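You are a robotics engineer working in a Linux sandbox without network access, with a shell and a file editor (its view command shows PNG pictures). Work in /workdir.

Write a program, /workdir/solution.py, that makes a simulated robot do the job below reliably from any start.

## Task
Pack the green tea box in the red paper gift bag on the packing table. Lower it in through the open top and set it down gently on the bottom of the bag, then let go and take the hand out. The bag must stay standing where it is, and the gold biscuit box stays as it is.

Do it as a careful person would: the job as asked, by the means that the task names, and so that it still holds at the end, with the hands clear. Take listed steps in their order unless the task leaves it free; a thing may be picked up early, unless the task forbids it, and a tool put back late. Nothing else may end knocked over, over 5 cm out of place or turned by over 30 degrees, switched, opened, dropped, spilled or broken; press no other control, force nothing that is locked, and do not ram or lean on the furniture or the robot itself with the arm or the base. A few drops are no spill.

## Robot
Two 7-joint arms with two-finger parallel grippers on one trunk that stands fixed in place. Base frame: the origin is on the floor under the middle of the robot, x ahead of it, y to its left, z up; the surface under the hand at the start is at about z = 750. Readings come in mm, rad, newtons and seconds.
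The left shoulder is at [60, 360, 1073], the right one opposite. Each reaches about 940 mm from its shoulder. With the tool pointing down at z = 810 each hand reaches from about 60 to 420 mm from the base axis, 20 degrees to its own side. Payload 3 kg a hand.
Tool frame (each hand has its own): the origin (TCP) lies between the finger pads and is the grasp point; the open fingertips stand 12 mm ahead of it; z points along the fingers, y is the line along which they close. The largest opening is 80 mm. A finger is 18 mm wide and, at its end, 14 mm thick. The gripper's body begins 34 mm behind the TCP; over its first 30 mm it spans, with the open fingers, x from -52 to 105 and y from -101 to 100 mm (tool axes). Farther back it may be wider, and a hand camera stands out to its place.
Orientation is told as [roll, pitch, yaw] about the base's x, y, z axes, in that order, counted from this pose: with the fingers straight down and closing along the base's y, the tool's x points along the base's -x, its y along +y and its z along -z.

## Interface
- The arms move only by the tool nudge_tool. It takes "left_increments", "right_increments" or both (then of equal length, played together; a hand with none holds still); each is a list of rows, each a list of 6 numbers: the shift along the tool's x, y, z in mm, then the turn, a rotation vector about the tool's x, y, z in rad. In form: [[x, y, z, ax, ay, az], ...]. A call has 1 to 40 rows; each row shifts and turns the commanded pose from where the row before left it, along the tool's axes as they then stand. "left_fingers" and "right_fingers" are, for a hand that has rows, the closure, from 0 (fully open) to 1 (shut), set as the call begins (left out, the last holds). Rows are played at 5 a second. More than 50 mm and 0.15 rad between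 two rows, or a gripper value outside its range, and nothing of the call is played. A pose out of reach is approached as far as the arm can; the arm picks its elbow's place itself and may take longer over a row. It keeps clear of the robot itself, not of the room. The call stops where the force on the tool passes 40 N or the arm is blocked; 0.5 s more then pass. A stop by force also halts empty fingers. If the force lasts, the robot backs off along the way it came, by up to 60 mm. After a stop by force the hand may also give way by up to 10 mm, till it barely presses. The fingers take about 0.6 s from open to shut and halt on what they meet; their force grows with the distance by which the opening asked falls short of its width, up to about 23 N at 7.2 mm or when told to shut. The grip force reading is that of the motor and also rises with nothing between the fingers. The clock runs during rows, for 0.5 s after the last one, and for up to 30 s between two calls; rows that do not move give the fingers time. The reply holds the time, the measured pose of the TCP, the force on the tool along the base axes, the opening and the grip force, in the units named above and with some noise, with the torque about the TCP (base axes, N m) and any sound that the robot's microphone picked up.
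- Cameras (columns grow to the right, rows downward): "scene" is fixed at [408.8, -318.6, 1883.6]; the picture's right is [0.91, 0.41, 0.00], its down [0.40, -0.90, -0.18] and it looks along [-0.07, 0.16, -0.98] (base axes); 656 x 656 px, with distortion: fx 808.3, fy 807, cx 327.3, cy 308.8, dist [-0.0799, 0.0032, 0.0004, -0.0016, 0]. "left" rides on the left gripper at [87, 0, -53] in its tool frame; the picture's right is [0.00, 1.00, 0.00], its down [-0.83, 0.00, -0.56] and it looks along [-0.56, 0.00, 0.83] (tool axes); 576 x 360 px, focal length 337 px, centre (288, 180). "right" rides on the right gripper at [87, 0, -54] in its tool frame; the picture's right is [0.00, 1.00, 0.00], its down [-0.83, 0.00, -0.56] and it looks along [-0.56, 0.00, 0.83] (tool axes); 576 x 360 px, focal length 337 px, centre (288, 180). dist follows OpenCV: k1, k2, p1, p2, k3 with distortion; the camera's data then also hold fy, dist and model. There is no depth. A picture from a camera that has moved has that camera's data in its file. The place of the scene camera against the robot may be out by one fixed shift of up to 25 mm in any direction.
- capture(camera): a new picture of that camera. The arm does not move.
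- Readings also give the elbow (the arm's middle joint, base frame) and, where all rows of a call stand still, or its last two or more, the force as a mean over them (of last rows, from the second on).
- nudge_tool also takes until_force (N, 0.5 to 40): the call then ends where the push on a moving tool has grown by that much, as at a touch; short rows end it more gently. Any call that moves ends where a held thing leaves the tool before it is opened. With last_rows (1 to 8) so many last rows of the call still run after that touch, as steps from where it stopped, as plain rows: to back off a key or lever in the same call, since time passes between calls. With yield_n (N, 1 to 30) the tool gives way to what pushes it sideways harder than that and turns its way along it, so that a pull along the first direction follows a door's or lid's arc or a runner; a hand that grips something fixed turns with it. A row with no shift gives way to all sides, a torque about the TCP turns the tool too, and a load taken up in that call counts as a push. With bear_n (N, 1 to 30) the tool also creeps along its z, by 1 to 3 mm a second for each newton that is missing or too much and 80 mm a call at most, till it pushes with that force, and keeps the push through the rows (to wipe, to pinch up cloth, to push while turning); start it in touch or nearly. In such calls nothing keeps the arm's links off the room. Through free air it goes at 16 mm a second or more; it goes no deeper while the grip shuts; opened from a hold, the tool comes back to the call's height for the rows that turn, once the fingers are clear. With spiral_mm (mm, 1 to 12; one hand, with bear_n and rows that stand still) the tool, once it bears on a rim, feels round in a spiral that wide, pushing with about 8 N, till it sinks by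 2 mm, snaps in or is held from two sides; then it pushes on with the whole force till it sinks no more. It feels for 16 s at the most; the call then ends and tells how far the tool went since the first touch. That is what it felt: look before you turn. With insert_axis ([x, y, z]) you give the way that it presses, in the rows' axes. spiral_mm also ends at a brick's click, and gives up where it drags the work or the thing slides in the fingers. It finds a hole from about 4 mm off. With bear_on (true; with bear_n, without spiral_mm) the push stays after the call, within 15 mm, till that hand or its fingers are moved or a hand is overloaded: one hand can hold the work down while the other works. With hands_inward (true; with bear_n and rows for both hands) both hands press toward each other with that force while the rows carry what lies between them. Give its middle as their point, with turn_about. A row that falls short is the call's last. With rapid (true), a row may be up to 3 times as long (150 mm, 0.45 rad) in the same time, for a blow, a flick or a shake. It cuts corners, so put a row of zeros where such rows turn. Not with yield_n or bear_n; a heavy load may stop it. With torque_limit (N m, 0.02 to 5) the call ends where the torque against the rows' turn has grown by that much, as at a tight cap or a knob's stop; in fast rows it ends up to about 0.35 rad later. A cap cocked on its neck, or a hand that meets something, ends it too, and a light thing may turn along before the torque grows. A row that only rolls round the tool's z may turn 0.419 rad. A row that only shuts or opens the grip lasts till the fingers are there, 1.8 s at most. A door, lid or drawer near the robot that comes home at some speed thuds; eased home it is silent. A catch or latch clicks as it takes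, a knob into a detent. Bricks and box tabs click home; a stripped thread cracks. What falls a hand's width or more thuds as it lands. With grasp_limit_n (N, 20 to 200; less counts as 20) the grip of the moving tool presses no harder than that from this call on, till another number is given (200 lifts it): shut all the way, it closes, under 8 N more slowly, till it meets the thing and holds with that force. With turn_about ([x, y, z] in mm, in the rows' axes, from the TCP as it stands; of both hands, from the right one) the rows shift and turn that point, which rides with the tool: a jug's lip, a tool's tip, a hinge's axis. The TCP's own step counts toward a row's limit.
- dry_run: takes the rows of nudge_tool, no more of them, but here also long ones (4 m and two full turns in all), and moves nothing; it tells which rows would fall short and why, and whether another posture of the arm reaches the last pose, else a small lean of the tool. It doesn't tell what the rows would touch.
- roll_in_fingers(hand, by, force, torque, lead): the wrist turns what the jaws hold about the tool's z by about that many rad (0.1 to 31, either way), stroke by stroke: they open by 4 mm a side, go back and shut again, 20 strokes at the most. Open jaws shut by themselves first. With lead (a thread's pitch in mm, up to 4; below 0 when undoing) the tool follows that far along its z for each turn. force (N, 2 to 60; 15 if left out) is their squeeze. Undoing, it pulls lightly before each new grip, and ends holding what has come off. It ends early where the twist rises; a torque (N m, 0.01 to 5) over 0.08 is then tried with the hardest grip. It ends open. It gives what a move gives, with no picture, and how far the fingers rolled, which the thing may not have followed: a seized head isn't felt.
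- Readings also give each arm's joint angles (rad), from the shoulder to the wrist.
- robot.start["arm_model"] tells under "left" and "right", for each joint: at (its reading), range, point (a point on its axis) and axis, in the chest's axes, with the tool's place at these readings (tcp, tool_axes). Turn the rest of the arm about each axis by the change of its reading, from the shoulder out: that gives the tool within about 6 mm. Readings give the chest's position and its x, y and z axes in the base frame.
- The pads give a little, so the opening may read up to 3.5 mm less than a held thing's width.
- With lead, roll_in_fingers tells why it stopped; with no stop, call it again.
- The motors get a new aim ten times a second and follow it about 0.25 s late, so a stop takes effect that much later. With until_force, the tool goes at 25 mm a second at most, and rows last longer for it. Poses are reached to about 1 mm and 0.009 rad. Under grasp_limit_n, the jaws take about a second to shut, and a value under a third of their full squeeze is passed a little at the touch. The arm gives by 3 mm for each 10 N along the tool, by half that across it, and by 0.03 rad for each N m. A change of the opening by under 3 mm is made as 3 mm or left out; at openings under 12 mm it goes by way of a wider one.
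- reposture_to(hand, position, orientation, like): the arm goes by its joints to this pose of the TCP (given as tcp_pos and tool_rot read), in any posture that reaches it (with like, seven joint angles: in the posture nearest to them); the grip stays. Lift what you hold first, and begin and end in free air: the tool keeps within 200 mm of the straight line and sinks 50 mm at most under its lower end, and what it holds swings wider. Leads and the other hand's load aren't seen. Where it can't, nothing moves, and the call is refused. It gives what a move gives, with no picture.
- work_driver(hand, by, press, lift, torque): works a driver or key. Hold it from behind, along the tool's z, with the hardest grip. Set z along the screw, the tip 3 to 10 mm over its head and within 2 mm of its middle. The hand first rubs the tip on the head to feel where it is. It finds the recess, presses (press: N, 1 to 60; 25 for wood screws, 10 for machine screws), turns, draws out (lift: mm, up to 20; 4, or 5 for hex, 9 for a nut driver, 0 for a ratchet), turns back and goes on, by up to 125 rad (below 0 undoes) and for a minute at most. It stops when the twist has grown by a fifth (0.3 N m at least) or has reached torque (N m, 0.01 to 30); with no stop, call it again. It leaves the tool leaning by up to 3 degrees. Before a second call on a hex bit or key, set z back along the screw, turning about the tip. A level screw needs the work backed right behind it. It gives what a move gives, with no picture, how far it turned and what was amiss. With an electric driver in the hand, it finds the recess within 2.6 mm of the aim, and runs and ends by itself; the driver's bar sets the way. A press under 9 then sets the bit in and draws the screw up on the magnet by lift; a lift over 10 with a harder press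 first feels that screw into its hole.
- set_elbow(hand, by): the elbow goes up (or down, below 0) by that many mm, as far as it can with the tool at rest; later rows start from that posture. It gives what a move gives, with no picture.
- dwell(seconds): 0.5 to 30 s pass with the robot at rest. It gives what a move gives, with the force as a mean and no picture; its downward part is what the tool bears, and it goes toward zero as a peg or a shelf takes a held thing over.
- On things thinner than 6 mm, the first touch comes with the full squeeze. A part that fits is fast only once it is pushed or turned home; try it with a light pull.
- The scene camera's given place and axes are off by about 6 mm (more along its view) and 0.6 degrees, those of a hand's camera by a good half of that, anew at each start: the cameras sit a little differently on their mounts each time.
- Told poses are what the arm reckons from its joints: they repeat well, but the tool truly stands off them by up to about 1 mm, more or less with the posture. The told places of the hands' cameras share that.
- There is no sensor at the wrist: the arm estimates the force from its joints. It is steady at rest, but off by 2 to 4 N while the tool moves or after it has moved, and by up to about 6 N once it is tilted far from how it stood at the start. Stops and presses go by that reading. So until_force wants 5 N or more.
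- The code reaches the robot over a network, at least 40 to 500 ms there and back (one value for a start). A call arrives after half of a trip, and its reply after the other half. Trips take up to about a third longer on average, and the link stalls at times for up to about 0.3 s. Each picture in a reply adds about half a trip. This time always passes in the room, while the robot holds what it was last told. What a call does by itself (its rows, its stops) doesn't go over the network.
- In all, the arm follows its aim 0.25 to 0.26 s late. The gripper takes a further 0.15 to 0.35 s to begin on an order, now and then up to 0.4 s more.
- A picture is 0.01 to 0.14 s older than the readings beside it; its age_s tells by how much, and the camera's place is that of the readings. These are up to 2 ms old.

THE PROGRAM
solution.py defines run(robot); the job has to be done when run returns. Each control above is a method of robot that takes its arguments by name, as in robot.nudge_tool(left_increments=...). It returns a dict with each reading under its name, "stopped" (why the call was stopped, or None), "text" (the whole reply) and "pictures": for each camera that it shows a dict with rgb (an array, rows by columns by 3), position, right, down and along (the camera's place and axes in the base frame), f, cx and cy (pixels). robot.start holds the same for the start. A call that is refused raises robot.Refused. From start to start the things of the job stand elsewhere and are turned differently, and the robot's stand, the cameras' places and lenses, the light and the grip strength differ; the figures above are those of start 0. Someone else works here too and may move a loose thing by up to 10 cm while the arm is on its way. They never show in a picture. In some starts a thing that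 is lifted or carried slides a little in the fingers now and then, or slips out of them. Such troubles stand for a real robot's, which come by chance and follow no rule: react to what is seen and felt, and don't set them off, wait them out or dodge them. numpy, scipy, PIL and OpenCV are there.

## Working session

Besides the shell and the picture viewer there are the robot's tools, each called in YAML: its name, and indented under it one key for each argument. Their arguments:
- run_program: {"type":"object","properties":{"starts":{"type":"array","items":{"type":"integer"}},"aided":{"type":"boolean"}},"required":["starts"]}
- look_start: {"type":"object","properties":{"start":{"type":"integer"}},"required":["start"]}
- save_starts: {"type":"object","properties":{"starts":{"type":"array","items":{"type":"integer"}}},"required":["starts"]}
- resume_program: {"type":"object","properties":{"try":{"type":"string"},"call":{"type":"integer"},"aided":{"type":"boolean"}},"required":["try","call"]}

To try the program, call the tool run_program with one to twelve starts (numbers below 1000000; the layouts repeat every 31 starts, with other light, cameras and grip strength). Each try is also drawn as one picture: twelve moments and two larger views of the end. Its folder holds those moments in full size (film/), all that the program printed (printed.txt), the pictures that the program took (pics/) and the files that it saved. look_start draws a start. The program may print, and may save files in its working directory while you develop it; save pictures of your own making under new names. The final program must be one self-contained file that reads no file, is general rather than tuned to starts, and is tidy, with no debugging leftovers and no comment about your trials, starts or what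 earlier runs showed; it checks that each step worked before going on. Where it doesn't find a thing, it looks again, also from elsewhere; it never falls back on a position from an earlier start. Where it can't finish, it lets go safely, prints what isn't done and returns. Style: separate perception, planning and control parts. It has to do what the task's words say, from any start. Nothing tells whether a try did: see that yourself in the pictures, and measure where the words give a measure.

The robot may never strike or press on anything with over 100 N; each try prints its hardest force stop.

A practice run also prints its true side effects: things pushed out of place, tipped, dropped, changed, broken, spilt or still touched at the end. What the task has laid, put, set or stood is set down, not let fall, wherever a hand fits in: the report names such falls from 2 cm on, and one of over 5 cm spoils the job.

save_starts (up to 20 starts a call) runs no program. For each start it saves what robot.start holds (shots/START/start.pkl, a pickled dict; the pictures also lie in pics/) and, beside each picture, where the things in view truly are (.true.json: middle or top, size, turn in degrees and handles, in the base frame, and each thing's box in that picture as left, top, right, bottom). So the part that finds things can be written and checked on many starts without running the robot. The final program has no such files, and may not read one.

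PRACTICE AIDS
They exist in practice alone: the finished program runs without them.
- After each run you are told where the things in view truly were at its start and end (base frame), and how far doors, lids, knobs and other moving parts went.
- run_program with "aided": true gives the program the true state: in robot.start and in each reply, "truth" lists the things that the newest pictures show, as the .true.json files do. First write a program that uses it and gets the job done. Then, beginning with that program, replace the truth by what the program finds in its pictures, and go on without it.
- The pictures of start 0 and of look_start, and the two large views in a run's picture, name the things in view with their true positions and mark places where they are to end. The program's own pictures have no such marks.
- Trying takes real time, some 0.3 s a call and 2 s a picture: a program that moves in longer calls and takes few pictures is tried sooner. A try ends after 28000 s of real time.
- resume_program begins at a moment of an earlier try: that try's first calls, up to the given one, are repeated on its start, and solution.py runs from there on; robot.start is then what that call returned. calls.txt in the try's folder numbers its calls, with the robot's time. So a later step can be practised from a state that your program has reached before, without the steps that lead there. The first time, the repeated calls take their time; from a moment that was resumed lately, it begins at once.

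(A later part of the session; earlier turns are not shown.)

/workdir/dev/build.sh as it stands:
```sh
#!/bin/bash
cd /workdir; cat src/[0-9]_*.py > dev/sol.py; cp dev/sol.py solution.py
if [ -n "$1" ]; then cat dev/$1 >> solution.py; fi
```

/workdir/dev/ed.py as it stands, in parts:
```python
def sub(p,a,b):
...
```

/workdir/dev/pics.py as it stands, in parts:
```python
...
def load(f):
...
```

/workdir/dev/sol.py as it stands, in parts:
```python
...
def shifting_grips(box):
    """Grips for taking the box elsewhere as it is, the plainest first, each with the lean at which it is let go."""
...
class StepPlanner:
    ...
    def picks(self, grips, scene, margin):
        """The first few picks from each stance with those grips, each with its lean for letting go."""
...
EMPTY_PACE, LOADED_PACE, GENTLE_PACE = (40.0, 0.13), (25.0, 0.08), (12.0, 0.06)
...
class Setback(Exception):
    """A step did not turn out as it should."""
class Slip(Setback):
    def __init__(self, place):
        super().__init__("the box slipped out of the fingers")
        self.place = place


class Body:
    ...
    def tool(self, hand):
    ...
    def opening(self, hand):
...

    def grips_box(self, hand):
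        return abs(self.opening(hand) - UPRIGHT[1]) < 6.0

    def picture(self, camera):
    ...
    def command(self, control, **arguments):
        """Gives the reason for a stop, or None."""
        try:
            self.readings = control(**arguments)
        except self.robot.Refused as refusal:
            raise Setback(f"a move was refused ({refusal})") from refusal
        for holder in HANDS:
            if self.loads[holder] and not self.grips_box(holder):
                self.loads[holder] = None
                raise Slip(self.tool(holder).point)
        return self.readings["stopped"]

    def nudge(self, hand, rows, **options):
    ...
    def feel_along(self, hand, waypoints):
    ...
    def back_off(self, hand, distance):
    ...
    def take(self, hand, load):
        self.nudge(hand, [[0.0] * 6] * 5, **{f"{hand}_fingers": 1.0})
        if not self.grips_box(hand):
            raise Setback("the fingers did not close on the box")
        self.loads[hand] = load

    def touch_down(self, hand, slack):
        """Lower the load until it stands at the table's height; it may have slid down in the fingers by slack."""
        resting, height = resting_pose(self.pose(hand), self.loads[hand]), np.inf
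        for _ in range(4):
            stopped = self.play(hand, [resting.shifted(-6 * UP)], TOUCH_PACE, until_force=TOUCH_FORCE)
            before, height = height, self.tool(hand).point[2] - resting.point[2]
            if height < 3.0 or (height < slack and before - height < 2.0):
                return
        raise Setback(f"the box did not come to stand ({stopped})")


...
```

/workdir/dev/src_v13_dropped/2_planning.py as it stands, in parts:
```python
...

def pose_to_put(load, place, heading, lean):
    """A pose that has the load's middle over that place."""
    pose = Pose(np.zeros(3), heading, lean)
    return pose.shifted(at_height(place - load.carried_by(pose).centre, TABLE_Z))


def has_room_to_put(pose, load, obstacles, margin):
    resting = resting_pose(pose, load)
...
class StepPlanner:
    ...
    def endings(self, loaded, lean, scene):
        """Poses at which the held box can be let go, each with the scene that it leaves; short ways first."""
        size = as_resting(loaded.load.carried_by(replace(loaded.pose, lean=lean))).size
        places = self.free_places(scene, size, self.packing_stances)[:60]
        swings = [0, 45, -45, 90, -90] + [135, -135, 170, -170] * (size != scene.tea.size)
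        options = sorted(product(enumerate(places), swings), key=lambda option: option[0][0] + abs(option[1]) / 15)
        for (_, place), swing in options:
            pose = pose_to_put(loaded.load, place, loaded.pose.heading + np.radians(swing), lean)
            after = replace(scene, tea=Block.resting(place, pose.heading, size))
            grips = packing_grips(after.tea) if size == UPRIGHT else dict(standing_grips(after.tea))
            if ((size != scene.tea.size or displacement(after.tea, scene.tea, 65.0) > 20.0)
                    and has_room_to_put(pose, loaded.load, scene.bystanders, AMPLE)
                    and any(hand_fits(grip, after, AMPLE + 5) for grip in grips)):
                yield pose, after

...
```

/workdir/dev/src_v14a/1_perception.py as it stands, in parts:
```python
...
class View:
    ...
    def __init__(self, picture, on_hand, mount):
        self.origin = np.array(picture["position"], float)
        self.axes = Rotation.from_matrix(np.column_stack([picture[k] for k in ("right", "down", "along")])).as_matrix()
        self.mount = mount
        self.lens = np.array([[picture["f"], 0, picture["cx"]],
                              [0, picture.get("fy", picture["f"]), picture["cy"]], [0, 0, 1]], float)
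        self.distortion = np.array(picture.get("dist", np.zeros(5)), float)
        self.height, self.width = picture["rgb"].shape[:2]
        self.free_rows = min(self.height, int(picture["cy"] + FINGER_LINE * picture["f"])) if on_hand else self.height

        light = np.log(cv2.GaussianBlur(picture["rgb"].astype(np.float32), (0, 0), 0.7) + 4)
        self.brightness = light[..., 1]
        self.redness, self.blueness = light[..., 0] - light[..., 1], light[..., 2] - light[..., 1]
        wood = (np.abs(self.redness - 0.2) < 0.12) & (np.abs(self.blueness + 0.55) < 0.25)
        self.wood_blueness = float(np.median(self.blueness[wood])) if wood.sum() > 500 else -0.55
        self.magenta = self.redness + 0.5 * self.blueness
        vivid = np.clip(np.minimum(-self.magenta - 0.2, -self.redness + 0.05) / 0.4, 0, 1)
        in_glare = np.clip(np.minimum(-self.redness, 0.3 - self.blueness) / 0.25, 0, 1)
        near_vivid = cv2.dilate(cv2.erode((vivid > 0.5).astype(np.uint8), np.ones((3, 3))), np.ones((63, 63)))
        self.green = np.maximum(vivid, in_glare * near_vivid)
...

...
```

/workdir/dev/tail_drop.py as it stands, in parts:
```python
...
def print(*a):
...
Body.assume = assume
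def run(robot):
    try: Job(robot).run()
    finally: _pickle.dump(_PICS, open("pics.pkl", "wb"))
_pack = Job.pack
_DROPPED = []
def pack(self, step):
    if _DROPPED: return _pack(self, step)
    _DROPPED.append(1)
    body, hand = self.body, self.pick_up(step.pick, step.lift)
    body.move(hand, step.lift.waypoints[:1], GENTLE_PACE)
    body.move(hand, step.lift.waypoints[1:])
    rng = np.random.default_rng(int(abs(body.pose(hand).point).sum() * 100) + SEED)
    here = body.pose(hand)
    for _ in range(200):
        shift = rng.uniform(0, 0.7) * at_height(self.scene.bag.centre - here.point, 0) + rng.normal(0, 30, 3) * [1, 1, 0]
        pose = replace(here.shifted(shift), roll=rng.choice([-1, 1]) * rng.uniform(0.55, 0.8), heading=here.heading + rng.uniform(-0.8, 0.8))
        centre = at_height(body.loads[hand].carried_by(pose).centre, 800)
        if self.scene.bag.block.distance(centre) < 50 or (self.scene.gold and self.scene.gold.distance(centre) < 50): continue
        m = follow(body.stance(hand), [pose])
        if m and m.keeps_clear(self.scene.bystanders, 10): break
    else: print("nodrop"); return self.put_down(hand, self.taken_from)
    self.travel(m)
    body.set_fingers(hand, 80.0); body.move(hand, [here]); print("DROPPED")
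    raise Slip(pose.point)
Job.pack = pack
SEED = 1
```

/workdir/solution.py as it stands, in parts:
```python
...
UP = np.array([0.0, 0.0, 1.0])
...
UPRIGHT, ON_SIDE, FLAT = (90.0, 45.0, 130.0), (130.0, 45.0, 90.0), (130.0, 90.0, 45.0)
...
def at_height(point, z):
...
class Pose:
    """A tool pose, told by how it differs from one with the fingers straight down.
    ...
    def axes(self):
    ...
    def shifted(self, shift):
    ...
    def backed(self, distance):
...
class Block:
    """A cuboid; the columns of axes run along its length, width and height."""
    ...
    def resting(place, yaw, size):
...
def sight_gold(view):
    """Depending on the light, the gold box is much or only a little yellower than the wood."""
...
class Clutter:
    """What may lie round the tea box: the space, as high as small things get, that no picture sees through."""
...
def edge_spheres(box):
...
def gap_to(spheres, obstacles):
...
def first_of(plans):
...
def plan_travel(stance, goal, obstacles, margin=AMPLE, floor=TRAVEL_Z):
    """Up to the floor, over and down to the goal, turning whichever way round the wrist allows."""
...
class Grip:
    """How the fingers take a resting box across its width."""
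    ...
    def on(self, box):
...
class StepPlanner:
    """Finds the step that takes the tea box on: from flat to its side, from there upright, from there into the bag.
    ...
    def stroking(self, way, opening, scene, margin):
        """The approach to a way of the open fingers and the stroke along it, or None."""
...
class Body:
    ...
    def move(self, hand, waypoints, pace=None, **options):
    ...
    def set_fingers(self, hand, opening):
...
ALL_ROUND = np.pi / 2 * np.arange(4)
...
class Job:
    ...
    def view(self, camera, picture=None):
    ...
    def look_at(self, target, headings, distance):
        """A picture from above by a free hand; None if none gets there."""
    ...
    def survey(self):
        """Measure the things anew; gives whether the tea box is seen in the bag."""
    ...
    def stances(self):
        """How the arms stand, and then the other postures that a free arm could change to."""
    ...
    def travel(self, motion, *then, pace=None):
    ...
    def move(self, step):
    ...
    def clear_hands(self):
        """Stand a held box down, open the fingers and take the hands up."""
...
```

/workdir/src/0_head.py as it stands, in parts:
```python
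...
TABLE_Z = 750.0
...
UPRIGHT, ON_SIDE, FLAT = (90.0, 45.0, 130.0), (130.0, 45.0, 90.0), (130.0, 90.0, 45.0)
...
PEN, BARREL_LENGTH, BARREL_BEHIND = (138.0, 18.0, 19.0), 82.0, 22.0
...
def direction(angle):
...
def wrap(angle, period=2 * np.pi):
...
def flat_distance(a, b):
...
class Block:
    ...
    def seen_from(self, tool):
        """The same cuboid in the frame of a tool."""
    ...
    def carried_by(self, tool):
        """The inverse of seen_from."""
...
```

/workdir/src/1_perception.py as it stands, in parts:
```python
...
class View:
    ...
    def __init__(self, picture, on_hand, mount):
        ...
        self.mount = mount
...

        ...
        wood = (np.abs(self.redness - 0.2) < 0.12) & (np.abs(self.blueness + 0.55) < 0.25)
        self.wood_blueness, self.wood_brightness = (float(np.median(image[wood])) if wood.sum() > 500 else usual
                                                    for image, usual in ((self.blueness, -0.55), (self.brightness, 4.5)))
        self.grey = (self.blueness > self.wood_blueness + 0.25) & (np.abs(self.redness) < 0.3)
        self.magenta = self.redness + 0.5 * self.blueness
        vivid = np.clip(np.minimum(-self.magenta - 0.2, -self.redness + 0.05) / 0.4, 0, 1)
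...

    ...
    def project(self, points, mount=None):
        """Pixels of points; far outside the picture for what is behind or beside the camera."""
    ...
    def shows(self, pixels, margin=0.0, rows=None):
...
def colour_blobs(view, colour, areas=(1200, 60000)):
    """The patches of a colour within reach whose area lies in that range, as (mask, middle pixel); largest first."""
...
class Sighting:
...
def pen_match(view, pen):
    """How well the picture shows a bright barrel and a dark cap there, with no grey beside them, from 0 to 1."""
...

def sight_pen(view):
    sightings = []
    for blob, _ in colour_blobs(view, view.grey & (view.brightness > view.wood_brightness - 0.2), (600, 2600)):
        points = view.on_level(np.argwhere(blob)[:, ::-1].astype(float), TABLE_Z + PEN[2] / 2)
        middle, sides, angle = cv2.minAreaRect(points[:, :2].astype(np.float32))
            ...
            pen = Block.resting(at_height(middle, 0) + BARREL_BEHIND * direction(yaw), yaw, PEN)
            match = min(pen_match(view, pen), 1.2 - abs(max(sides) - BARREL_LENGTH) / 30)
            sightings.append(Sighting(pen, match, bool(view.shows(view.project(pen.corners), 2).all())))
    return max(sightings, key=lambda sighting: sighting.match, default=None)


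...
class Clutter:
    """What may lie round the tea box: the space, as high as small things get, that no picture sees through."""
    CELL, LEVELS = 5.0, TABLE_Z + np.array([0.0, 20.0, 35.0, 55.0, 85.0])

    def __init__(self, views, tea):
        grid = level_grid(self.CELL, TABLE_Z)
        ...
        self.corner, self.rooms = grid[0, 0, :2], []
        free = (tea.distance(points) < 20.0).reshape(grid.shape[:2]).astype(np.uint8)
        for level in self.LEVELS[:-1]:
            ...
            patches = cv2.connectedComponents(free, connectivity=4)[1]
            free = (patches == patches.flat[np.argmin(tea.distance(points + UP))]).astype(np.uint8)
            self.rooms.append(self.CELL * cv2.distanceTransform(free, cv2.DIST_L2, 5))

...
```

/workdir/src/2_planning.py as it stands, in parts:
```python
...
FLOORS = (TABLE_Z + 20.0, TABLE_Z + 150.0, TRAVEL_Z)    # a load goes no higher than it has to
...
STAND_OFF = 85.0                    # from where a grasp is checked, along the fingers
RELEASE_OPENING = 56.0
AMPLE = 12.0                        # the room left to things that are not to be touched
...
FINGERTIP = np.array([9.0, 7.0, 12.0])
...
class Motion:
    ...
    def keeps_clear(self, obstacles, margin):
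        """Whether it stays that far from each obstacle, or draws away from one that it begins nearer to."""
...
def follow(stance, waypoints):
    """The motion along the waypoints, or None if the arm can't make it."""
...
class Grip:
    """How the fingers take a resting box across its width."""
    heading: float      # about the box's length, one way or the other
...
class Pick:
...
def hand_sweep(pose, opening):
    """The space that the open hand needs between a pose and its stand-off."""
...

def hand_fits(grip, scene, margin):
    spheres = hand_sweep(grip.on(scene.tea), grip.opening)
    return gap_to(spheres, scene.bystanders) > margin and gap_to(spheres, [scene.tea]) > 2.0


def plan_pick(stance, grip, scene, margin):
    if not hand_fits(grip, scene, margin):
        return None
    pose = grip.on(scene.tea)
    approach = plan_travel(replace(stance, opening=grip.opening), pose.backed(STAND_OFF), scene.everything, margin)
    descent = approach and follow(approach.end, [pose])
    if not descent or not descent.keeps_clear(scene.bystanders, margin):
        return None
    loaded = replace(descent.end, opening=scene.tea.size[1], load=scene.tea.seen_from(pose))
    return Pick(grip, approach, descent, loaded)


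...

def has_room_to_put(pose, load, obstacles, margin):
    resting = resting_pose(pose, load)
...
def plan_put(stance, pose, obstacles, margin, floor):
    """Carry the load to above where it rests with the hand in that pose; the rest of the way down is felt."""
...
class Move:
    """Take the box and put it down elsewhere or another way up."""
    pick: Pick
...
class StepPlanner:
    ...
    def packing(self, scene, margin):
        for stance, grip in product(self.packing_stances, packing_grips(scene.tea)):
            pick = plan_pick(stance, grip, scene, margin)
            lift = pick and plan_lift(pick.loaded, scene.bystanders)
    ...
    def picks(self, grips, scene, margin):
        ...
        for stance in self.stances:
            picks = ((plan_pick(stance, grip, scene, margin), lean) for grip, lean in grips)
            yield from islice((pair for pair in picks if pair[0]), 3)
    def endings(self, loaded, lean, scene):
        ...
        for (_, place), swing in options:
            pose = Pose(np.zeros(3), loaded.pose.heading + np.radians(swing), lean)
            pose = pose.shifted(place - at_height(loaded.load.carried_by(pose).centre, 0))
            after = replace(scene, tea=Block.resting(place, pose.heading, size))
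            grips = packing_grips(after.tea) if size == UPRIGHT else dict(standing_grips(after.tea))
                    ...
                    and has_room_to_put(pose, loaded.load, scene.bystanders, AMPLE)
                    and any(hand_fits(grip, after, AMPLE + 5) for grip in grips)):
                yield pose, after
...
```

View /workdir/dev/m.png

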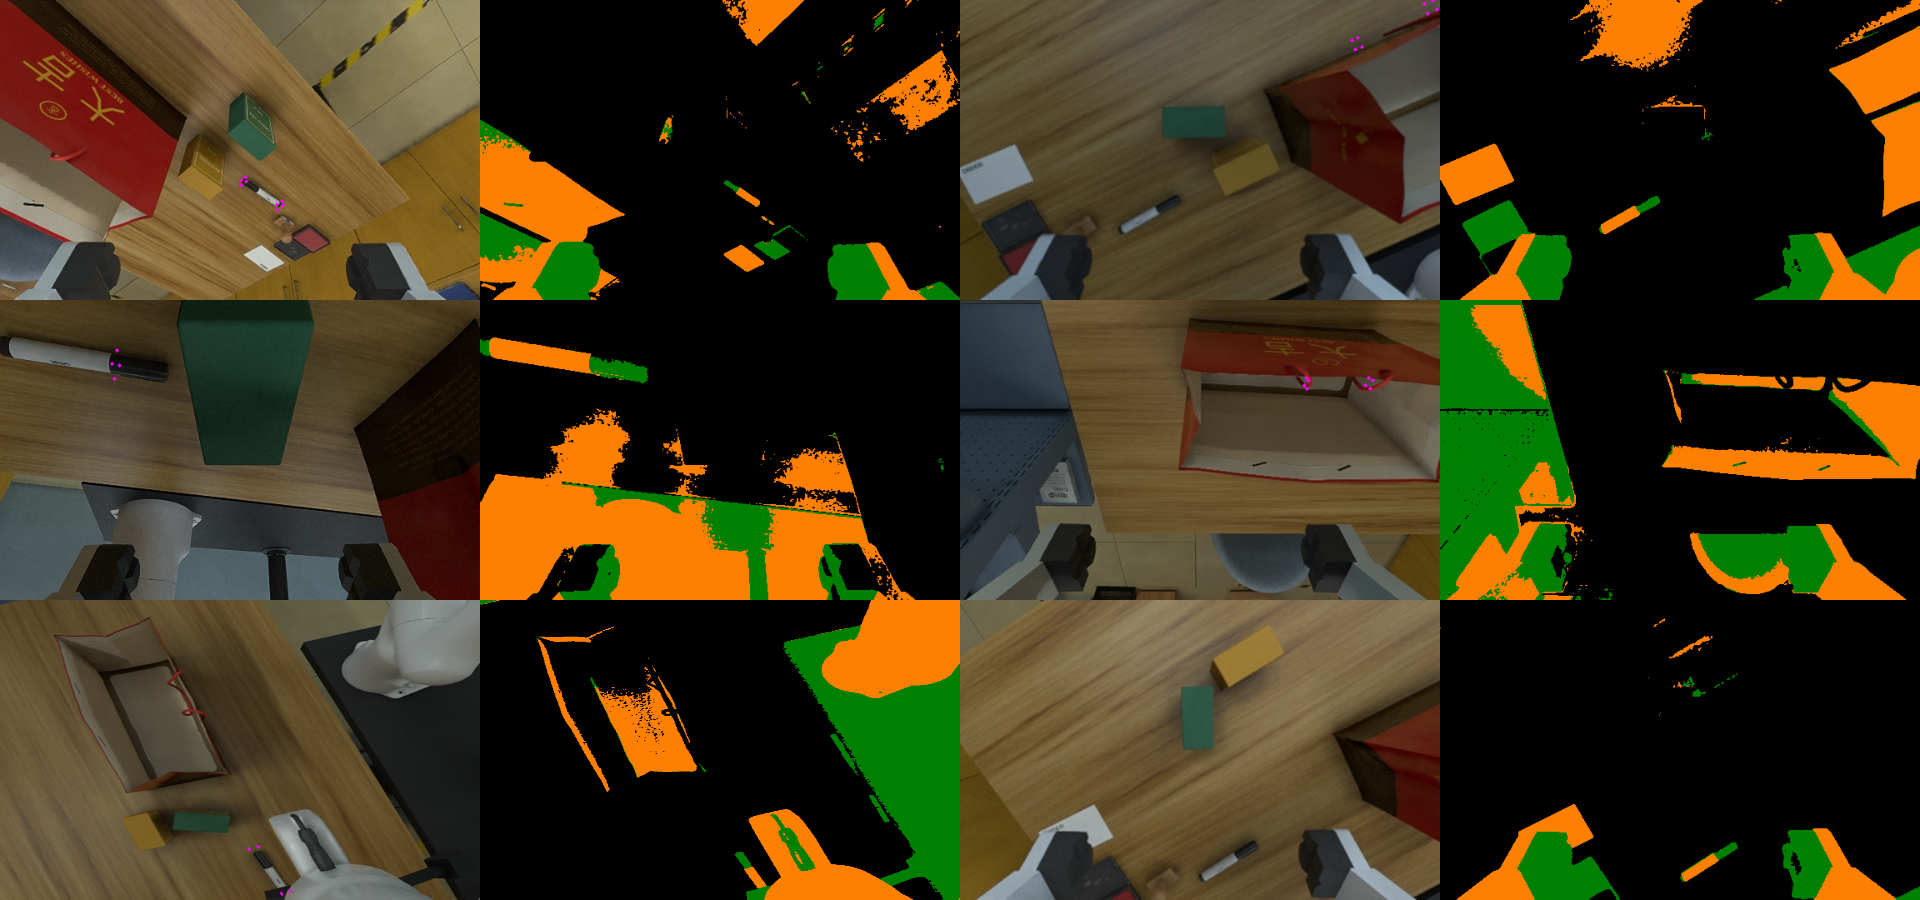

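```bash
cd /workdir; python3 - <<'E'
s=open('dev/tail_drop.py').read()
s=s[:s.index('_pack = Job.pack\n_DROPPED')]
open('dev/tail_log14a.py','w').write(s)
open('dev/tail_gold0.py','w').write(s+'''
def run(robot):
    job = Job(robot); body = job.body
    try:
        job.survey(); sc = job.scene
        v = job.look_at(sc.gold.centre + 65 * UP, sc.gold.yaw + ALL_ROUND, 400.0)
        s = v and sight_gold(v)
        if s and s.match > 0.6: sc.gold = s.block
        sc.tea, sc.gold = sc.gold, sc.tea
        g = sc.tea
        def near(box, leans):
            for ln, fl, back in leans:
                pose = Grip(box.yaw + fl, np.radians(ln), 0, 14, 70).on(box).backed(back)
                m = first_of(plan_travel(st, pose, sc.everything) for st in job.stances())
                if m: job.travel(m); job.view(m.hand)
        near(g, ((0, 0, 85), (-25, np.pi, 85), (25, 0, 85)))
        sc.clutter = Clutter(job.table_views, g)
        pl = StepPlanner(job.stances(), job.packers)
        for side, ln, turn in product((1, -1), (0, -20, 20, -35, 35), (0, np.pi / 2, np.pi, -np.pi / 2)):
            d = side * g.axes[:, 1]
            after = Block.resting(g.centre + 92 * d, g.yaw + np.pi / 2, FLAT)
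            if gap_to(edge_spheres(after), [sc.gold, sc.bag.block]) < 3: continue
            p = Pose(at_height(g.centre, 872), g.yaw + turn, np.radians(ln))
            way = [p.shifted(-48 * d + 85 * UP), p.shifted(-48 * d), p.shifted(25 * d), p.shifted(25 * d + 85 * UP)]
            m = pl.stroking(way, 14.0, sc, 3.0)
            if m: break
        else:
            print("noknock"); return
        body.set_fingers(m[0].hand, 14.0); job.travel(*m); body.move(m[0].hand, m[1].waypoints, (12.0, 0.06))
        body.set_fingers(m[0].hand, 80.0)
        print("KNOCKED", after.centre, np.degrees(after.yaw)); sc.tea = after
        for k, (ax, ay) in enumerate(((0, 0), (70, 0), (-70, 0), (0, 100), (0, -100))):
            job.look_at(after.centre + [ax, ay, 22], [after.yaw + k * np.pi / 2 + x for x in (0, np.pi)], 400.0)
        near(after, ((0, 0, 95), (0, np.pi, 95), (-30, 0, 95), (20, np.pi, 95)))
        job.clear_hands(); job.view("scene")
    finally: _pickle.dump(_PICS, open("pics.pkl", "wb"))
''')
E
bash dev/build.sh tail_gold0.py; python3 -c "import ast;ast.parse(open('solution.py').read())"
```

```text
(no output)
```

run_program:
  starts: [0,3,5,10,13,16,18,21,25,182]

```text
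start 0: the program ran to its end; ended at 112 s after 42 calls; force stops 0; side effects: gift tipped; gift was pushed out of place; gift was to be left alone; picture: runs/055_start0/film.png
truly, at the start (base frame, mm): tea box middle [333.0, -70.0, 815.0], turned -90.0 degrees; red gift bag middle [501.0, -350.0, 883.0]; red cord middle [437.0, -346.0, 1009.0]
truly, at the end (base frame, mm): tea box middle [333.0, -70.0, 815.0], turned -90.0 degrees; red gift bag middle [501.0, -350.0, 883.0]; biscuit box middle [570.0, -70.0, 772.0], turned -90.0 degrees; red cord middle [437.0, -346.0, 1009.0]; marker pen middle [465.0, 130.0, 759.0], turned -86.0 degrees
KNOCKED [574.1 -68.8 772.5] -179.778743571985

start 3: the program ran to its end; ended at 146 s after 44 calls; force stops 0; side effects: gift tipped; gift was pushed out of place; gift was to be left alone; picture: runs/055_start3/film.png
truly, at the start (base frame, mm): tea box middle [629.0, 339.0, 815.0], turned -142.0 degrees; red gift bag middle [501.0, -50.0, 883.0]; red cord middle [437.0, -46.0, 1009.0]
truly, at the end (base frame, mm): tea box middle [630.0, 342.0, 815.0], turned -142.0 degrees; red gift bag middle [501.0, -50.0, 883.0]; biscuit box middle [649.0, 230.0, 772.0], turned -90.0 degrees; red cord middle [437.0, -46.0, 1009.0]; marker pen middle [465.0, 430.0, 759.0], turned -86.0 degrees
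KNOCKED [645.5 230.2 772.5] -179.9447602920243

start 5: the program ran to its end; ended at 100 s after 30 calls; force stops 0; side effects: gift tipped; gift was pushed out of place; gift was to be left alone; picture: runs/055_start5/film.png
truly, at the start (base frame, mm): tea box middle [559.0, 332.0, 815.0], turned 30.0 degrees; red gift bag middle [501.0, -50.0, 883.0]; red cord middle [437.0, -46.0, 1009.0]; red cord middle [582.0, -55.0, 928.0]
truly, at the end (base frame, mm): tea box middle [559.0, 332.0, 815.0], turned 30.0 degrees; red gift bag middle [501.0, -50.0, 883.0]; red cord middle [437.0, -46.0, 1009.0]; red cord middle [582.0, -55.0, 928.0]; biscuit box middle [470.0, 230.0, 772.0], turned -90.0 degrees
KNOCKED [465.8 230.  772.5] -179.92839701388107

start 10: the program ran to its end; ended at 43 s after 13 calls; force stops 0; side effects: none; picture: runs/055_start10/film.png
truly, at the start (base frame, mm): tea box middle [731.0, 359.0, 815.0], turned 110.0 degrees; red gift bag middle [501.0, 50.0, 883.0]; red cord middle [437.0, 54.0, 1009.0]
truly, at the end (base frame, mm): tea box middle [731.0, 359.0, 815.0], turned 110.0 degrees; red gift bag middle [501.0, 50.0, 883.0]; biscuit box middle [650.0, 400.0, 815.0], turned -90.0 degrees; marker pen middle [465.0, 530.0, 759.0], turned -86.0 degrees; order card middle [668.0, 765.0, 750.0], its own corners [[635.0, 831.0, 750.0], [626.0, 704.0, 750.0], [701.0, 699.0, 750.0], [710.0, 826.0, 750.0]], 100% lying open; red cord middle [582.0, 45.0, 928.0]; red cord middle [437.0, 54.0, 1009.0]; ink pad middle [525.0, 782.0, 758.0], turned -90.0 degrees
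noknock

start 13: the program ran to its end; ended at 103 s after 37 calls; force stops 0; side effects: gift tipped; gift was pushed out of place; gift was to be left alone; picture: runs/055_start13/film.png
truly, at the start (base frame, mm): tea box middle [634.0, 85.0, 815.0], turned -143.0 degrees; red gift bag middle [501.0, -300.0, 883.0]; red cord middle [437.0, -296.0, 1009.0]
truly, at the end (base frame, mm): tea box middle [634.0, 85.0, 815.0], turned -143.0 degrees; red gift bag middle [501.0, -300.0, 883.0]; red cord middle [582.0, -305.0, 928.0]; red cord middle [437.0, -296.0, 1009.0]; biscuit box middle [561.0, -54.0, 772.0], turned -90.0 degrees; marker pen middle [465.0, 180.0, 759.0], turned -86.0 degrees
KNOCKED [558.4 -55.7 772.5] -179.33900853825256

start 16: the program ran to its end; ended at 103 s after 32 calls; force stops 0; side effects: gift tipped; gift was pushed out of place; gift was to be left alone; picture: runs/055_start16/film.png
truly, at the start (base frame, mm): tea box middle [584.0, 335.0, 815.0], turned -165.0 degrees; red gift bag middle [501.0, -50.0, 883.0]; red cord middle [437.0, -46.0, 1009.0]
truly, at the end (base frame, mm): tea box middle [584.0, 335.0, 815.0], turned -165.0 degrees; red gift bag middle [501.0, -50.0, 883.0]; red cord middle [437.0, -46.0, 1009.0]; biscuit box middle [513.0, 230.0, 772.0], turned -90.0 degrees
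KNOCKED [510.1 233.8 772.5] -179.9869363888669

start 18: the program ran to its end; ended at 127 s after 41 calls; force stops 0; side effects: gift tipped; gift was pushed out of place; gift was to be left alone; picture: runs/055_start18/film.png
truly, at the start (base frame, mm): tea box middle [567.0, 50.0, 815.0], turned 155.0 degrees; red gift bag middle [501.0, -300.0, 883.0]; red cord middle [437.0, -296.0, 1009.0]
truly, at the end (base frame, mm): tea box middle [567.0, 50.0, 815.0], turned 155.0 degrees; red gift bag middle [501.0, -300.0, 883.0]; biscuit box middle [699.0, -20.0, 772.0], turned -90.0 degrees; red cord middle [582.0, -305.0, 928.0]; red cord middle [437.0, -296.0, 1009.0]
KNOCKED [695.9 -22.2 772.5] -179.48630305973452

start 21: the program ran to its end; ended at 124 s after 39 calls; force stops 0; side effects: gift tipped; gift was pushed out of place; gift was to be left alone; picture: runs/055_start21/film.png
truly, at the start (base frame, mm): tea box middle [566.0, 319.0, 815.0], turned -164.0 degrees; red gift bag middle [501.0, -50.0, 883.0]; red cord middle [437.0, -46.0, 1009.0]
truly, at the end (base frame, mm): tea box middle [566.0, 319.0, 815.0], turned -164.0 degrees; red gift bag middle [501.0, -50.0, 883.0]; biscuit box middle [617.0, 230.0, 772.0], turned -90.0 degrees; red cord middle [437.0, -46.0, 1009.0]; marker pen middle [465.0, 430.0, 759.0], turned -86.0 degrees
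KNOCKED [612.2 230.6 772.5] -179.35589929380504

start 25: the program ran to its end; ended at 105 s after 37 calls; force stops 0; side effects: gift tipped; gift was pushed out of place; gift was to be left alone; picture: runs/055_start25/film.png
truly, at the start (base frame, mm): tea box middle [356.0, 330.0, 815.0], turned -90.0 degrees; red gift bag middle [501.0, 50.0, 883.0]; red cord middle [437.0, 54.0, 1009.0]
truly, at the end (base frame, mm): tea box middle [356.0, 330.0, 815.0], turned -90.0 degrees; red gift bag middle [501.0, 50.0, 883.0]; biscuit box middle [594.0, 330.0, 772.0], turned -90.0 degrees; red cord middle [437.0, 54.0, 1009.0]; marker pen middle [465.0, 530.0, 759.0], turned -86.0 degrees
KNOCKED [596.6 329.1 772.5] 179.55604477420755

start 182: the program ran to its end; ended at 114 s after 41 calls; force stops 0; side effects: gift tipped; gift was pushed out of place; gift was to be left alone; picture: runs/055_start182/film.png
truly, at the start (base frame, mm): tea box middle [314.0, -120.0, 815.0], turned -90.0 degrees; red gift bag middle [501.0, -400.0, 883.0]; red cord middle [437.0, -396.0, 1009.0]
truly, at the end (base frame, mm): tea box middle [314.0, -120.0, 815.0], turned -90.0 degrees; red gift bag middle [501.0, -400.0, 883.0]; biscuit box middle [552.0, -120.0, 772.0], turned -90.0 degrees; marker pen middle [465.0, 80.0, 759.0], turned -86.0 degrees
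KNOCKED [ 556.4 -115.8  772.5] -178.3773926296503
```

```bash
cd /workdir; cp dev/tail_log14a.py dev/tail_gold1.py; cat >> dev/tail_gold1.py <<'E'

def run(robot):
    job = Job(robot); body = job.body
    job.survey(); sc = job.scene
    v = job.look_at(sc.gold.centre + 65 * UP, sc.gold.yaw + ALL_ROUND, 400.0)
    s = v and sight_gold(v)
    if s and s.match > 0.6: sc.gold = s.block
    sc.tea, sc.gold = sc.gold, sc.tea
    g = sc.tea; sc.clutter = Clutter(job.table_views, g)
    pl = StepPlanner(job.stances(), job.packers)
    pick, lean = next(pl.picks(shifting_grips(g), sc, 3.0)); h = pick.approach.hand
    body.set_fingers(h, pick.grip.opening); job.travel(pick.approach, pick.descent); body.feel_along(h, pick.descent.waypoints)
    p0 = body.pose(h); body.take(h, g.seen_from(body.tool(h)))
    out = direction(sc.bag.yaw + np.pi / 2); y = sc.bag.centre[1]
    case = 'exact' if y < -320 else 'off15' if y > 20 else 'off35'
    print(case, g.centre)
    far = p0.shifted(100 * out)
    body.move(h, [p0.shifted(12 * UP), far.shifted(12 * UP)], GENTLE_PACE); body.touch_down(h, 12); body.set_fingers(h, 60)
    body.nudge(h, [[0.0] * 6] * 10); body.take(h, g.seen_from(p0))
    end = p0.shifted({'exact': 0, 'off15': 15, 'off35': 35}[case] * out)
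    body.move(h, [far.shifted(12 * UP), end.shifted(12 * UP)], GENTLE_PACE); body.touch_down(h, 12); body.set_fingers(h, 60)
    body.back_off(h, 85); job.clear_hands(); job.look_at(g.centre, ALL_ROUND, 450.0)
E
bash dev/build.sh tail_gold1.py
```

```text
(no output)
```

run_program:
  starts: [0,25,8]

```text
start 0: the program ran to its end; ended at 59 s after 26 calls; force stops 0; side effects: gift was to be left alone; picture: runs/056_start0/film.png
truly, at the start (base frame, mm): tea box middle [333.0, -70.0, 815.0], turned -90.0 degrees; red gift bag middle [501.0, -350.0, 883.0]; red cord middle [437.0, -346.0, 1009.0]
truly, at the end (base frame, mm): tea box middle [333.0, -70.0, 815.0], turned -90.0 degrees; red gift bag middle [501.0, -350.0, 883.0]; biscuit box middle [482.0, -70.0, 815.0], turned -90.0 degrees; red cord middle [437.0, -346.0, 1009.0]; marker pen middle [465.0, 130.0, 759.0], turned -86.0 degrees
exact [482.4 -69.4 815. ]

start 25: the program ran to its end; ended at 66 s after 26 calls; force stops 0; side effects: gift was to be left alone; picture: runs/056_start25/film.png
truly, at the start (base frame, mm): tea box middle [356.0, 330.0, 815.0], turned -90.0 degrees; red gift bag middle [501.0, 50.0, 883.0]; red cord middle [437.0, 54.0, 1009.0]
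truly, at the end (base frame, mm): tea box middle [356.0, 330.0, 815.0], turned -90.0 degrees; red gift bag middle [501.0, 50.0, 883.0]; biscuit box middle [521.0, 329.0, 815.0], turned -90.0 degrees; red cord middle [437.0, 54.0, 1009.0]; marker pen middle [465.0, 530.0, 759.0], turned -86.0 degrees
off15 [504.6 329.6 815. ]

start 8: the program ran to its end; ended at 63 s after 25 calls; force stops 0; side effects: gift was to be left alone; picture: runs/056_start8/film.png
truly, at the start (base frame, mm): tea box middle [397.0, -20.0, 815.0], turned -90.0 degrees; red gift bag middle [551.0, -300.0, 883.0]; red cord middle [487.0, -296.0, 1009.0]
truly, at the end (base frame, mm): tea box middle [397.0, -20.0, 815.0], turned -90.0 degrees; red gift bag middle [551.0, -300.0, 883.0]; biscuit box middle [581.0, -22.0, 815.0], turned -90.0 degrees; red cord middle [487.0, -296.0, 1009.0]; marker pen middle [515.0, 180.0, 759.0], turned -86.0 degrees
off35 [547.  -18.1 815. ]
```

```bash
cd /workdir; cat > /tmp/e3.py <<'E'
import sys; sys.path.insert(0,'dev')
from ed import *
sub(V,'''        self.wood_blueness, self.wood_brightness = (float(np.median(image[wood])) if wood.sum() > 500 else usual
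                                                    for image, usual in ((self.blueness, -0.55), (self.brightness, 4.5)))
        self.grey = (self.blueness > self.wood_blueness + 0.25) & (np.abs(self.redness) < 0.3)
''','''        self.wood_blueness = float(np.median(self.blueness[wood])) if wood.sum() > 500 else -0.55
        self.grey = (self.blueness > self.wood_blueness + 0.33) & (np.abs(self.redness) < 0.3)
        self.white = self.grey & (self.brightness > np.median(self.brightness) - 0.2)
''')
sub(V,'colour_blobs(view, view.grey & (view.brightness > view.wood_brightness - 0.2), (600, 2600))','colour_blobs(view, view.white, (600, 2600))')
sub(V,'''def sight_pen(view):
    sightings = []
''','''def sight_pen(view):
    """The pen, found by its barrel, if all of it lies in the picture; else None."""
    matches = {}
''')
sub(V,'''            match = min(pen_match(view, pen), 1.2 - abs(max(sides) - BARREL_LENGTH) / 30)
            sightings.append(Sighting(pen, match, bool(view.shows(view.project(pen.corners), 2).all())))
    return max(sightings, key=lambda sighting: sighting.match, default=None)
''','''            if abs(max(sides) - BARREL_LENGTH) < 12 and view.shows(view.project(pen.corners)).all():
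                matches[pen] = pen_match(view, pen)
    return max((pen for pen in matches if matches[pen] > 0.8), key=matches.get, default=None)
''')

# ---- planning
sub(P,'''def hand_fits(grip, scene, margin):
    spheres = hand_sweep(grip.on(scene.tea), grip.opening)
    return gap_to(spheres, scene.bystanders) > margin and gap_to(spheres, [scene.tea]) > 2.0


def plan_pick(stance, grip, scene, margin):
    if not hand_fits(grip, scene, margin):
        return None
    pose = grip.on(scene.tea)
    approach = plan_travel(replace(stance, opening=grip.opening), pose.backed(STAND_OFF), scene.everything, margin)
    descent = approach and follow(approach.end, [pose])
    if not descent or not descent.keeps_clear(scene.bystanders, margin):
        return None
    loaded = replace(descent.end, opening=scene.tea.size[1], load=scene.tea.seen_from(pose))
    return Pick(grip, approach, descent, loaded)
''','''def hand_fits(grip, thing, obstacles, margin):
    spheres = hand_sweep(grip.on(thing), grip.opening)
    return gap_to(spheres, obstacles) > margin and gap_to(spheres, [thing]) > 2.0


def plan_pick(stance, grip, thing, obstacles, margin):
    if not hand_fits(grip, thing, obstacles, margin):
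        return None
    pose = grip.on(thing)
    approach = plan_travel(replace(stance, opening=grip.opening), pose.backed(STAND_OFF), obstacles + [thing], margin)
    descent = approach and follow(approach.end, [pose])
    if not descent or not descent.keeps_clear(obstacles, margin):
        return None
    return Pick(grip, approach, descent, replace(descent.end, opening=thing.size[1], load=thing.seen_from(pose)))
''')
sub(P,'pick = plan_pick(stance, grip, scene, margin)','pick = plan_pick(stance, grip, scene.tea, scene.bystanders, margin)')
sub(P,'((plan_pick(stance, grip, scene, margin), lean) for','((plan_pick(stance, grip, scene.tea, scene.bystanders, margin), lean) for')
sub(P,'hand_fits(grip, after, AMPLE + 5)','hand_fits(grip, after.tea, scene.bystanders, AMPLE + 5)')
sub(P,'"""How the fingers take a resting box across its width."""','"""How the fingers take a resting box, or the pen, across its width."""')
sub(P,'''def has_room_to_put(''','''def pose_to_put(load, place, heading, lean):
    """A pose that has the load's middle over that place."""
    pose = Pose(np.zeros(3), heading, lean)
    return pose.shifted(at_height(place - load.carried_by(pose).centre, TABLE_Z))


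def has_room_to_put(''')
sub(P,'''            pose = Pose(np.zeros(3), loaded.pose.heading + np.radians(swing), lean)
            pose = pose.shifted(place - at_height(loaded.load.carried_by(pose).centre, 0))
''','''            pose = pose_to_put(loaded.load, place, loaded.pose.heading + np.radians(swing), lean)
''')
s=open(P).read().rstrip('\n')
open(P,'w').write(s+'''


# ---- Laying the pen back -----------------------------------------------------------------------------

def is_in_place(thing, before):
    return flat_distance(thing.centre, before.centre) < 30.0 and abs(wrap(thing.yaw - before.yaw)) < np.radians(18)


def pen_grips(pen):
    """Grips with the fingertips just above the table, the plainest first."""
    holds = sorted(product((0, -20, 20, -35, 35, -50), (0, 20, -20, 40, -40)), key=lambda hold: np.abs(hold).sum())
    for (lean, offset), flip in product(holds, (0.0, np.pi)):
        lean = np.radians(lean)
        height = 2.0 + FINGERTIP @ [abs(np.sin(lean)), 0, np.cos(lean)]
        yield Grip(pen.yaw + flip, lean, offset, PEN[2] - height, PEN_OPENING)


def plan_pen_return(stances, pen, before, obstacles):
    """The move that lays the pen as it lay before, or nearly so; or None."""
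    places = [before.centre] + [before.centre + 18.0 * direction(before.yaw + k * np.pi / 4) for k in range(8)]
    for margin, stance, grip in product((AMPLE, 6.0, 1.0), stances, pen_grips(pen)):
        pick = plan_pick(stance, grip, pen, obstacles, margin)
        for floor, place in product(FLOORS, places) if pick else ():
            pose = pose_to_put(pick.loaded.load, place, grip.heading + before.yaw - pen.yaw, grip.lean)
            carry = plan_put(pick.loaded, pose, obstacles, margin, floor)
            if carry:
                return Move(pick, carry)
    return None


''')
sub(P,'RELEASE_OPENING = 56.0','RELEASE_OPENING, PEN_OPENING = 56.0, 44.0')
sub(P,'"""Take the box and put it down elsewhere or another way up."""','"""Take a thing and put it down elsewhere or another way up."""')

# ---- control
sub(C,'''    def grips_box(self, hand):
        return abs(self.opening(hand) - UPRIGHT[1]) < 6.0
''','''    def grips(self, hand, load):
        return abs(self.opening(hand) - load.size[1]) < 6.0
''')
sub(C,'not self.grips_box(holder)','not self.grips(holder, self.loads[holder])')
sub(C,'''        if not self.grips_box(hand):
            raise Setback("the fingers did not close on the box")''','''        if not self.grips(hand, load):
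            raise Setback("the fingers did not get hold")''')
sub(C,'"the box slipped out of the fingers"','"the load slipped out of the fingers"')
sub(C,'f"the box did not come to stand ({stopped})"','f"the load did not come to rest ({stopped})"')
E
python3 /tmp/e3.py; sed -i 's/def __init__(self, views, tea):/def __init__(self, views, thing):/; s/free = (tea.distance(points) < 20.0)/free = (thing.distance(points) < 20.0)/; s/np.argmin(tea.distance(points + UP))/np.argmin(thing.distance(points + UP))/; s/What may lie round the tea box: the space/What may lie round a thing: the space/' src/1_perception.py; sed -n 1,135p src/4_job.py | grep -n "" | sed -n 1,30p; sed -n '/def choose_step/,$p' src/4_job.py; tail -c 200 dev/src_v12/2_planning.py | cat -A | tail -4
```

```text
1:# ======================================================================================================
2:# The job
3:# ======================================================================================================
4:
5:MOST_ROUNDS, MOST_SETBACKS_IN_A_ROW = 60, 6
6:SEARCH_PLACES = [np.array([x, y, TABLE_Z]) for x in (500.0, 800.0) for y in (0.0, 350.0, -350.0, 650.0)]
7:ALL_ROUND = np.pi / 2 * np.arange(4)
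8:
9:# The looks at the tea box: how far aside in x and y, from what distance, and the match that will do.
10:TEA_LOOKS = ((0, 0, 400, 0.85), (0, 0, 400, 0.85), (60, 0, 450, 0.85), (-60, 0, 450, 0.8), (0, 60, 450, 0.7),
11:             (0, 0, 370, 0.7))
12:
13:
14:class Job:
15:    def __init__(self, robot):
16:        self.body, self.scene = Body(robot), Scene()
17:        self.mounts = dict.fromkeys(("scene", *HANDS), np.zeros(6))
18:        self.uncalibrated = set(HANDS)
19:        self.hands = list(HANDS)        # in the order of preference
20:        self.packers = []               # those that reach into the bag
21:        self.table_views = []           # by the free hands since the last setback
22:        self.taken_from = None          # the hand's pose at the last grasp
23:        self.set_down_in_bag = False
24:        self.note_roughly([self.view(camera, picture) for camera, picture in robot.start["pictures"].items()])
25:
26:    # ---- Looking ----
27:
28:    def view(self, camera, picture=None):
29:        view = View(picture or self.body.picture(camera), camera in HANDS, self.mounts[camera])
30:        if camera in self.uncalibrated and self.body.opening(camera) > FULL_OPENING - 2:
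    def choose_step(self):
        """Plan; if nothing can be done, see more of the table round the tea box and beside the bag, and plan again."""
        tea, bag = self.scene.tea, self.scene.bag
        round_tea = [(tea.centre + 180 * direction(bearing), ALL_ROUND, 450.0) for bearing in ALL_ROUND]
        beside_bag = [(bag.point(0, across, 0), bag.yaw + ALL_ROUND[1::2], 520.0) for across in (200, -200)]
        for looks in ([], round_tea + beside_bag):
            for look in looks:
                self.look_at(*look)
            self.scene.clutter = Clutter(self.table_views, self.scene.tea)
            self.choose_hands()
            step = self.packers and StepPlanner(self.stances(), self.packers).next_step(self.scene)
            if step:
                return step
        raise Setback("no arm finds a way to take the box into the bag")

    def clear_hands(self):
        """Stand a held box down, open the fingers and take the hands up."""
        for hand in HANDS:
            if self.body.loads[hand]:
                self.put_down(hand, poses_to_put_back(self.body.stance(hand), self.taken_from, self.scene))
            self.body.set_fingers(hand, max(self.body.opening(hand), RELEASE_OPENING))
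            stance = self.body.stance(hand)
            lift = lowest(stance.spheres[:len(HAND_SPHERES)]) < RIM_Z and plan_lift(stance, self.scene.everything)
            if lift:
                self.travel(lift)

    # ---- The whole ----

    def run(self):
        setbacks = 0
        for _ in range(MOST_ROUNDS):
            try:
                self.clear_hands()
                if self.survey():
                    print("The tea box is packed in the bag." if self.set_down_in_bag else
                          "Not done: the tea box is in the bag, but it fell in and was not set down.")
                    return
                step = self.choose_step()
                {Pack: self.pack, Move: self.move, Tip: self.tip, Drag: self.drag}[type(step)](step)
                setbacks = 0
            except Slip as slip:
                print(f"Setback: {slip}.")
                self.scene.tea = Block.resting(slip.place, 0.0, UPRIGHT)
                self.table_views = []
            except Setback as setback:
                print(f"Setback: {setback}.")
                setbacks, self.table_views = setbacks + 1, []
                if setbacks == MOST_SETBACKS_IN_A_ROW:
                    break
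        self.give_up()

    def give_up(self):
        try:
            self.clear_hands()
        except Setback as setback:
            print(f"The hands could not be cleared: {setback}.")
        print("Not done: the tea box is not packed in the bag.")


def run(robot):
    Job(robot).run()
    endings = StepPlanner([stance], [stance.chain.hand]).endings(stance, level_lean(taken_from, stance.load), scene)$
    yield from (pose for pose, _ in islice(endings, 20))$
$
$
```

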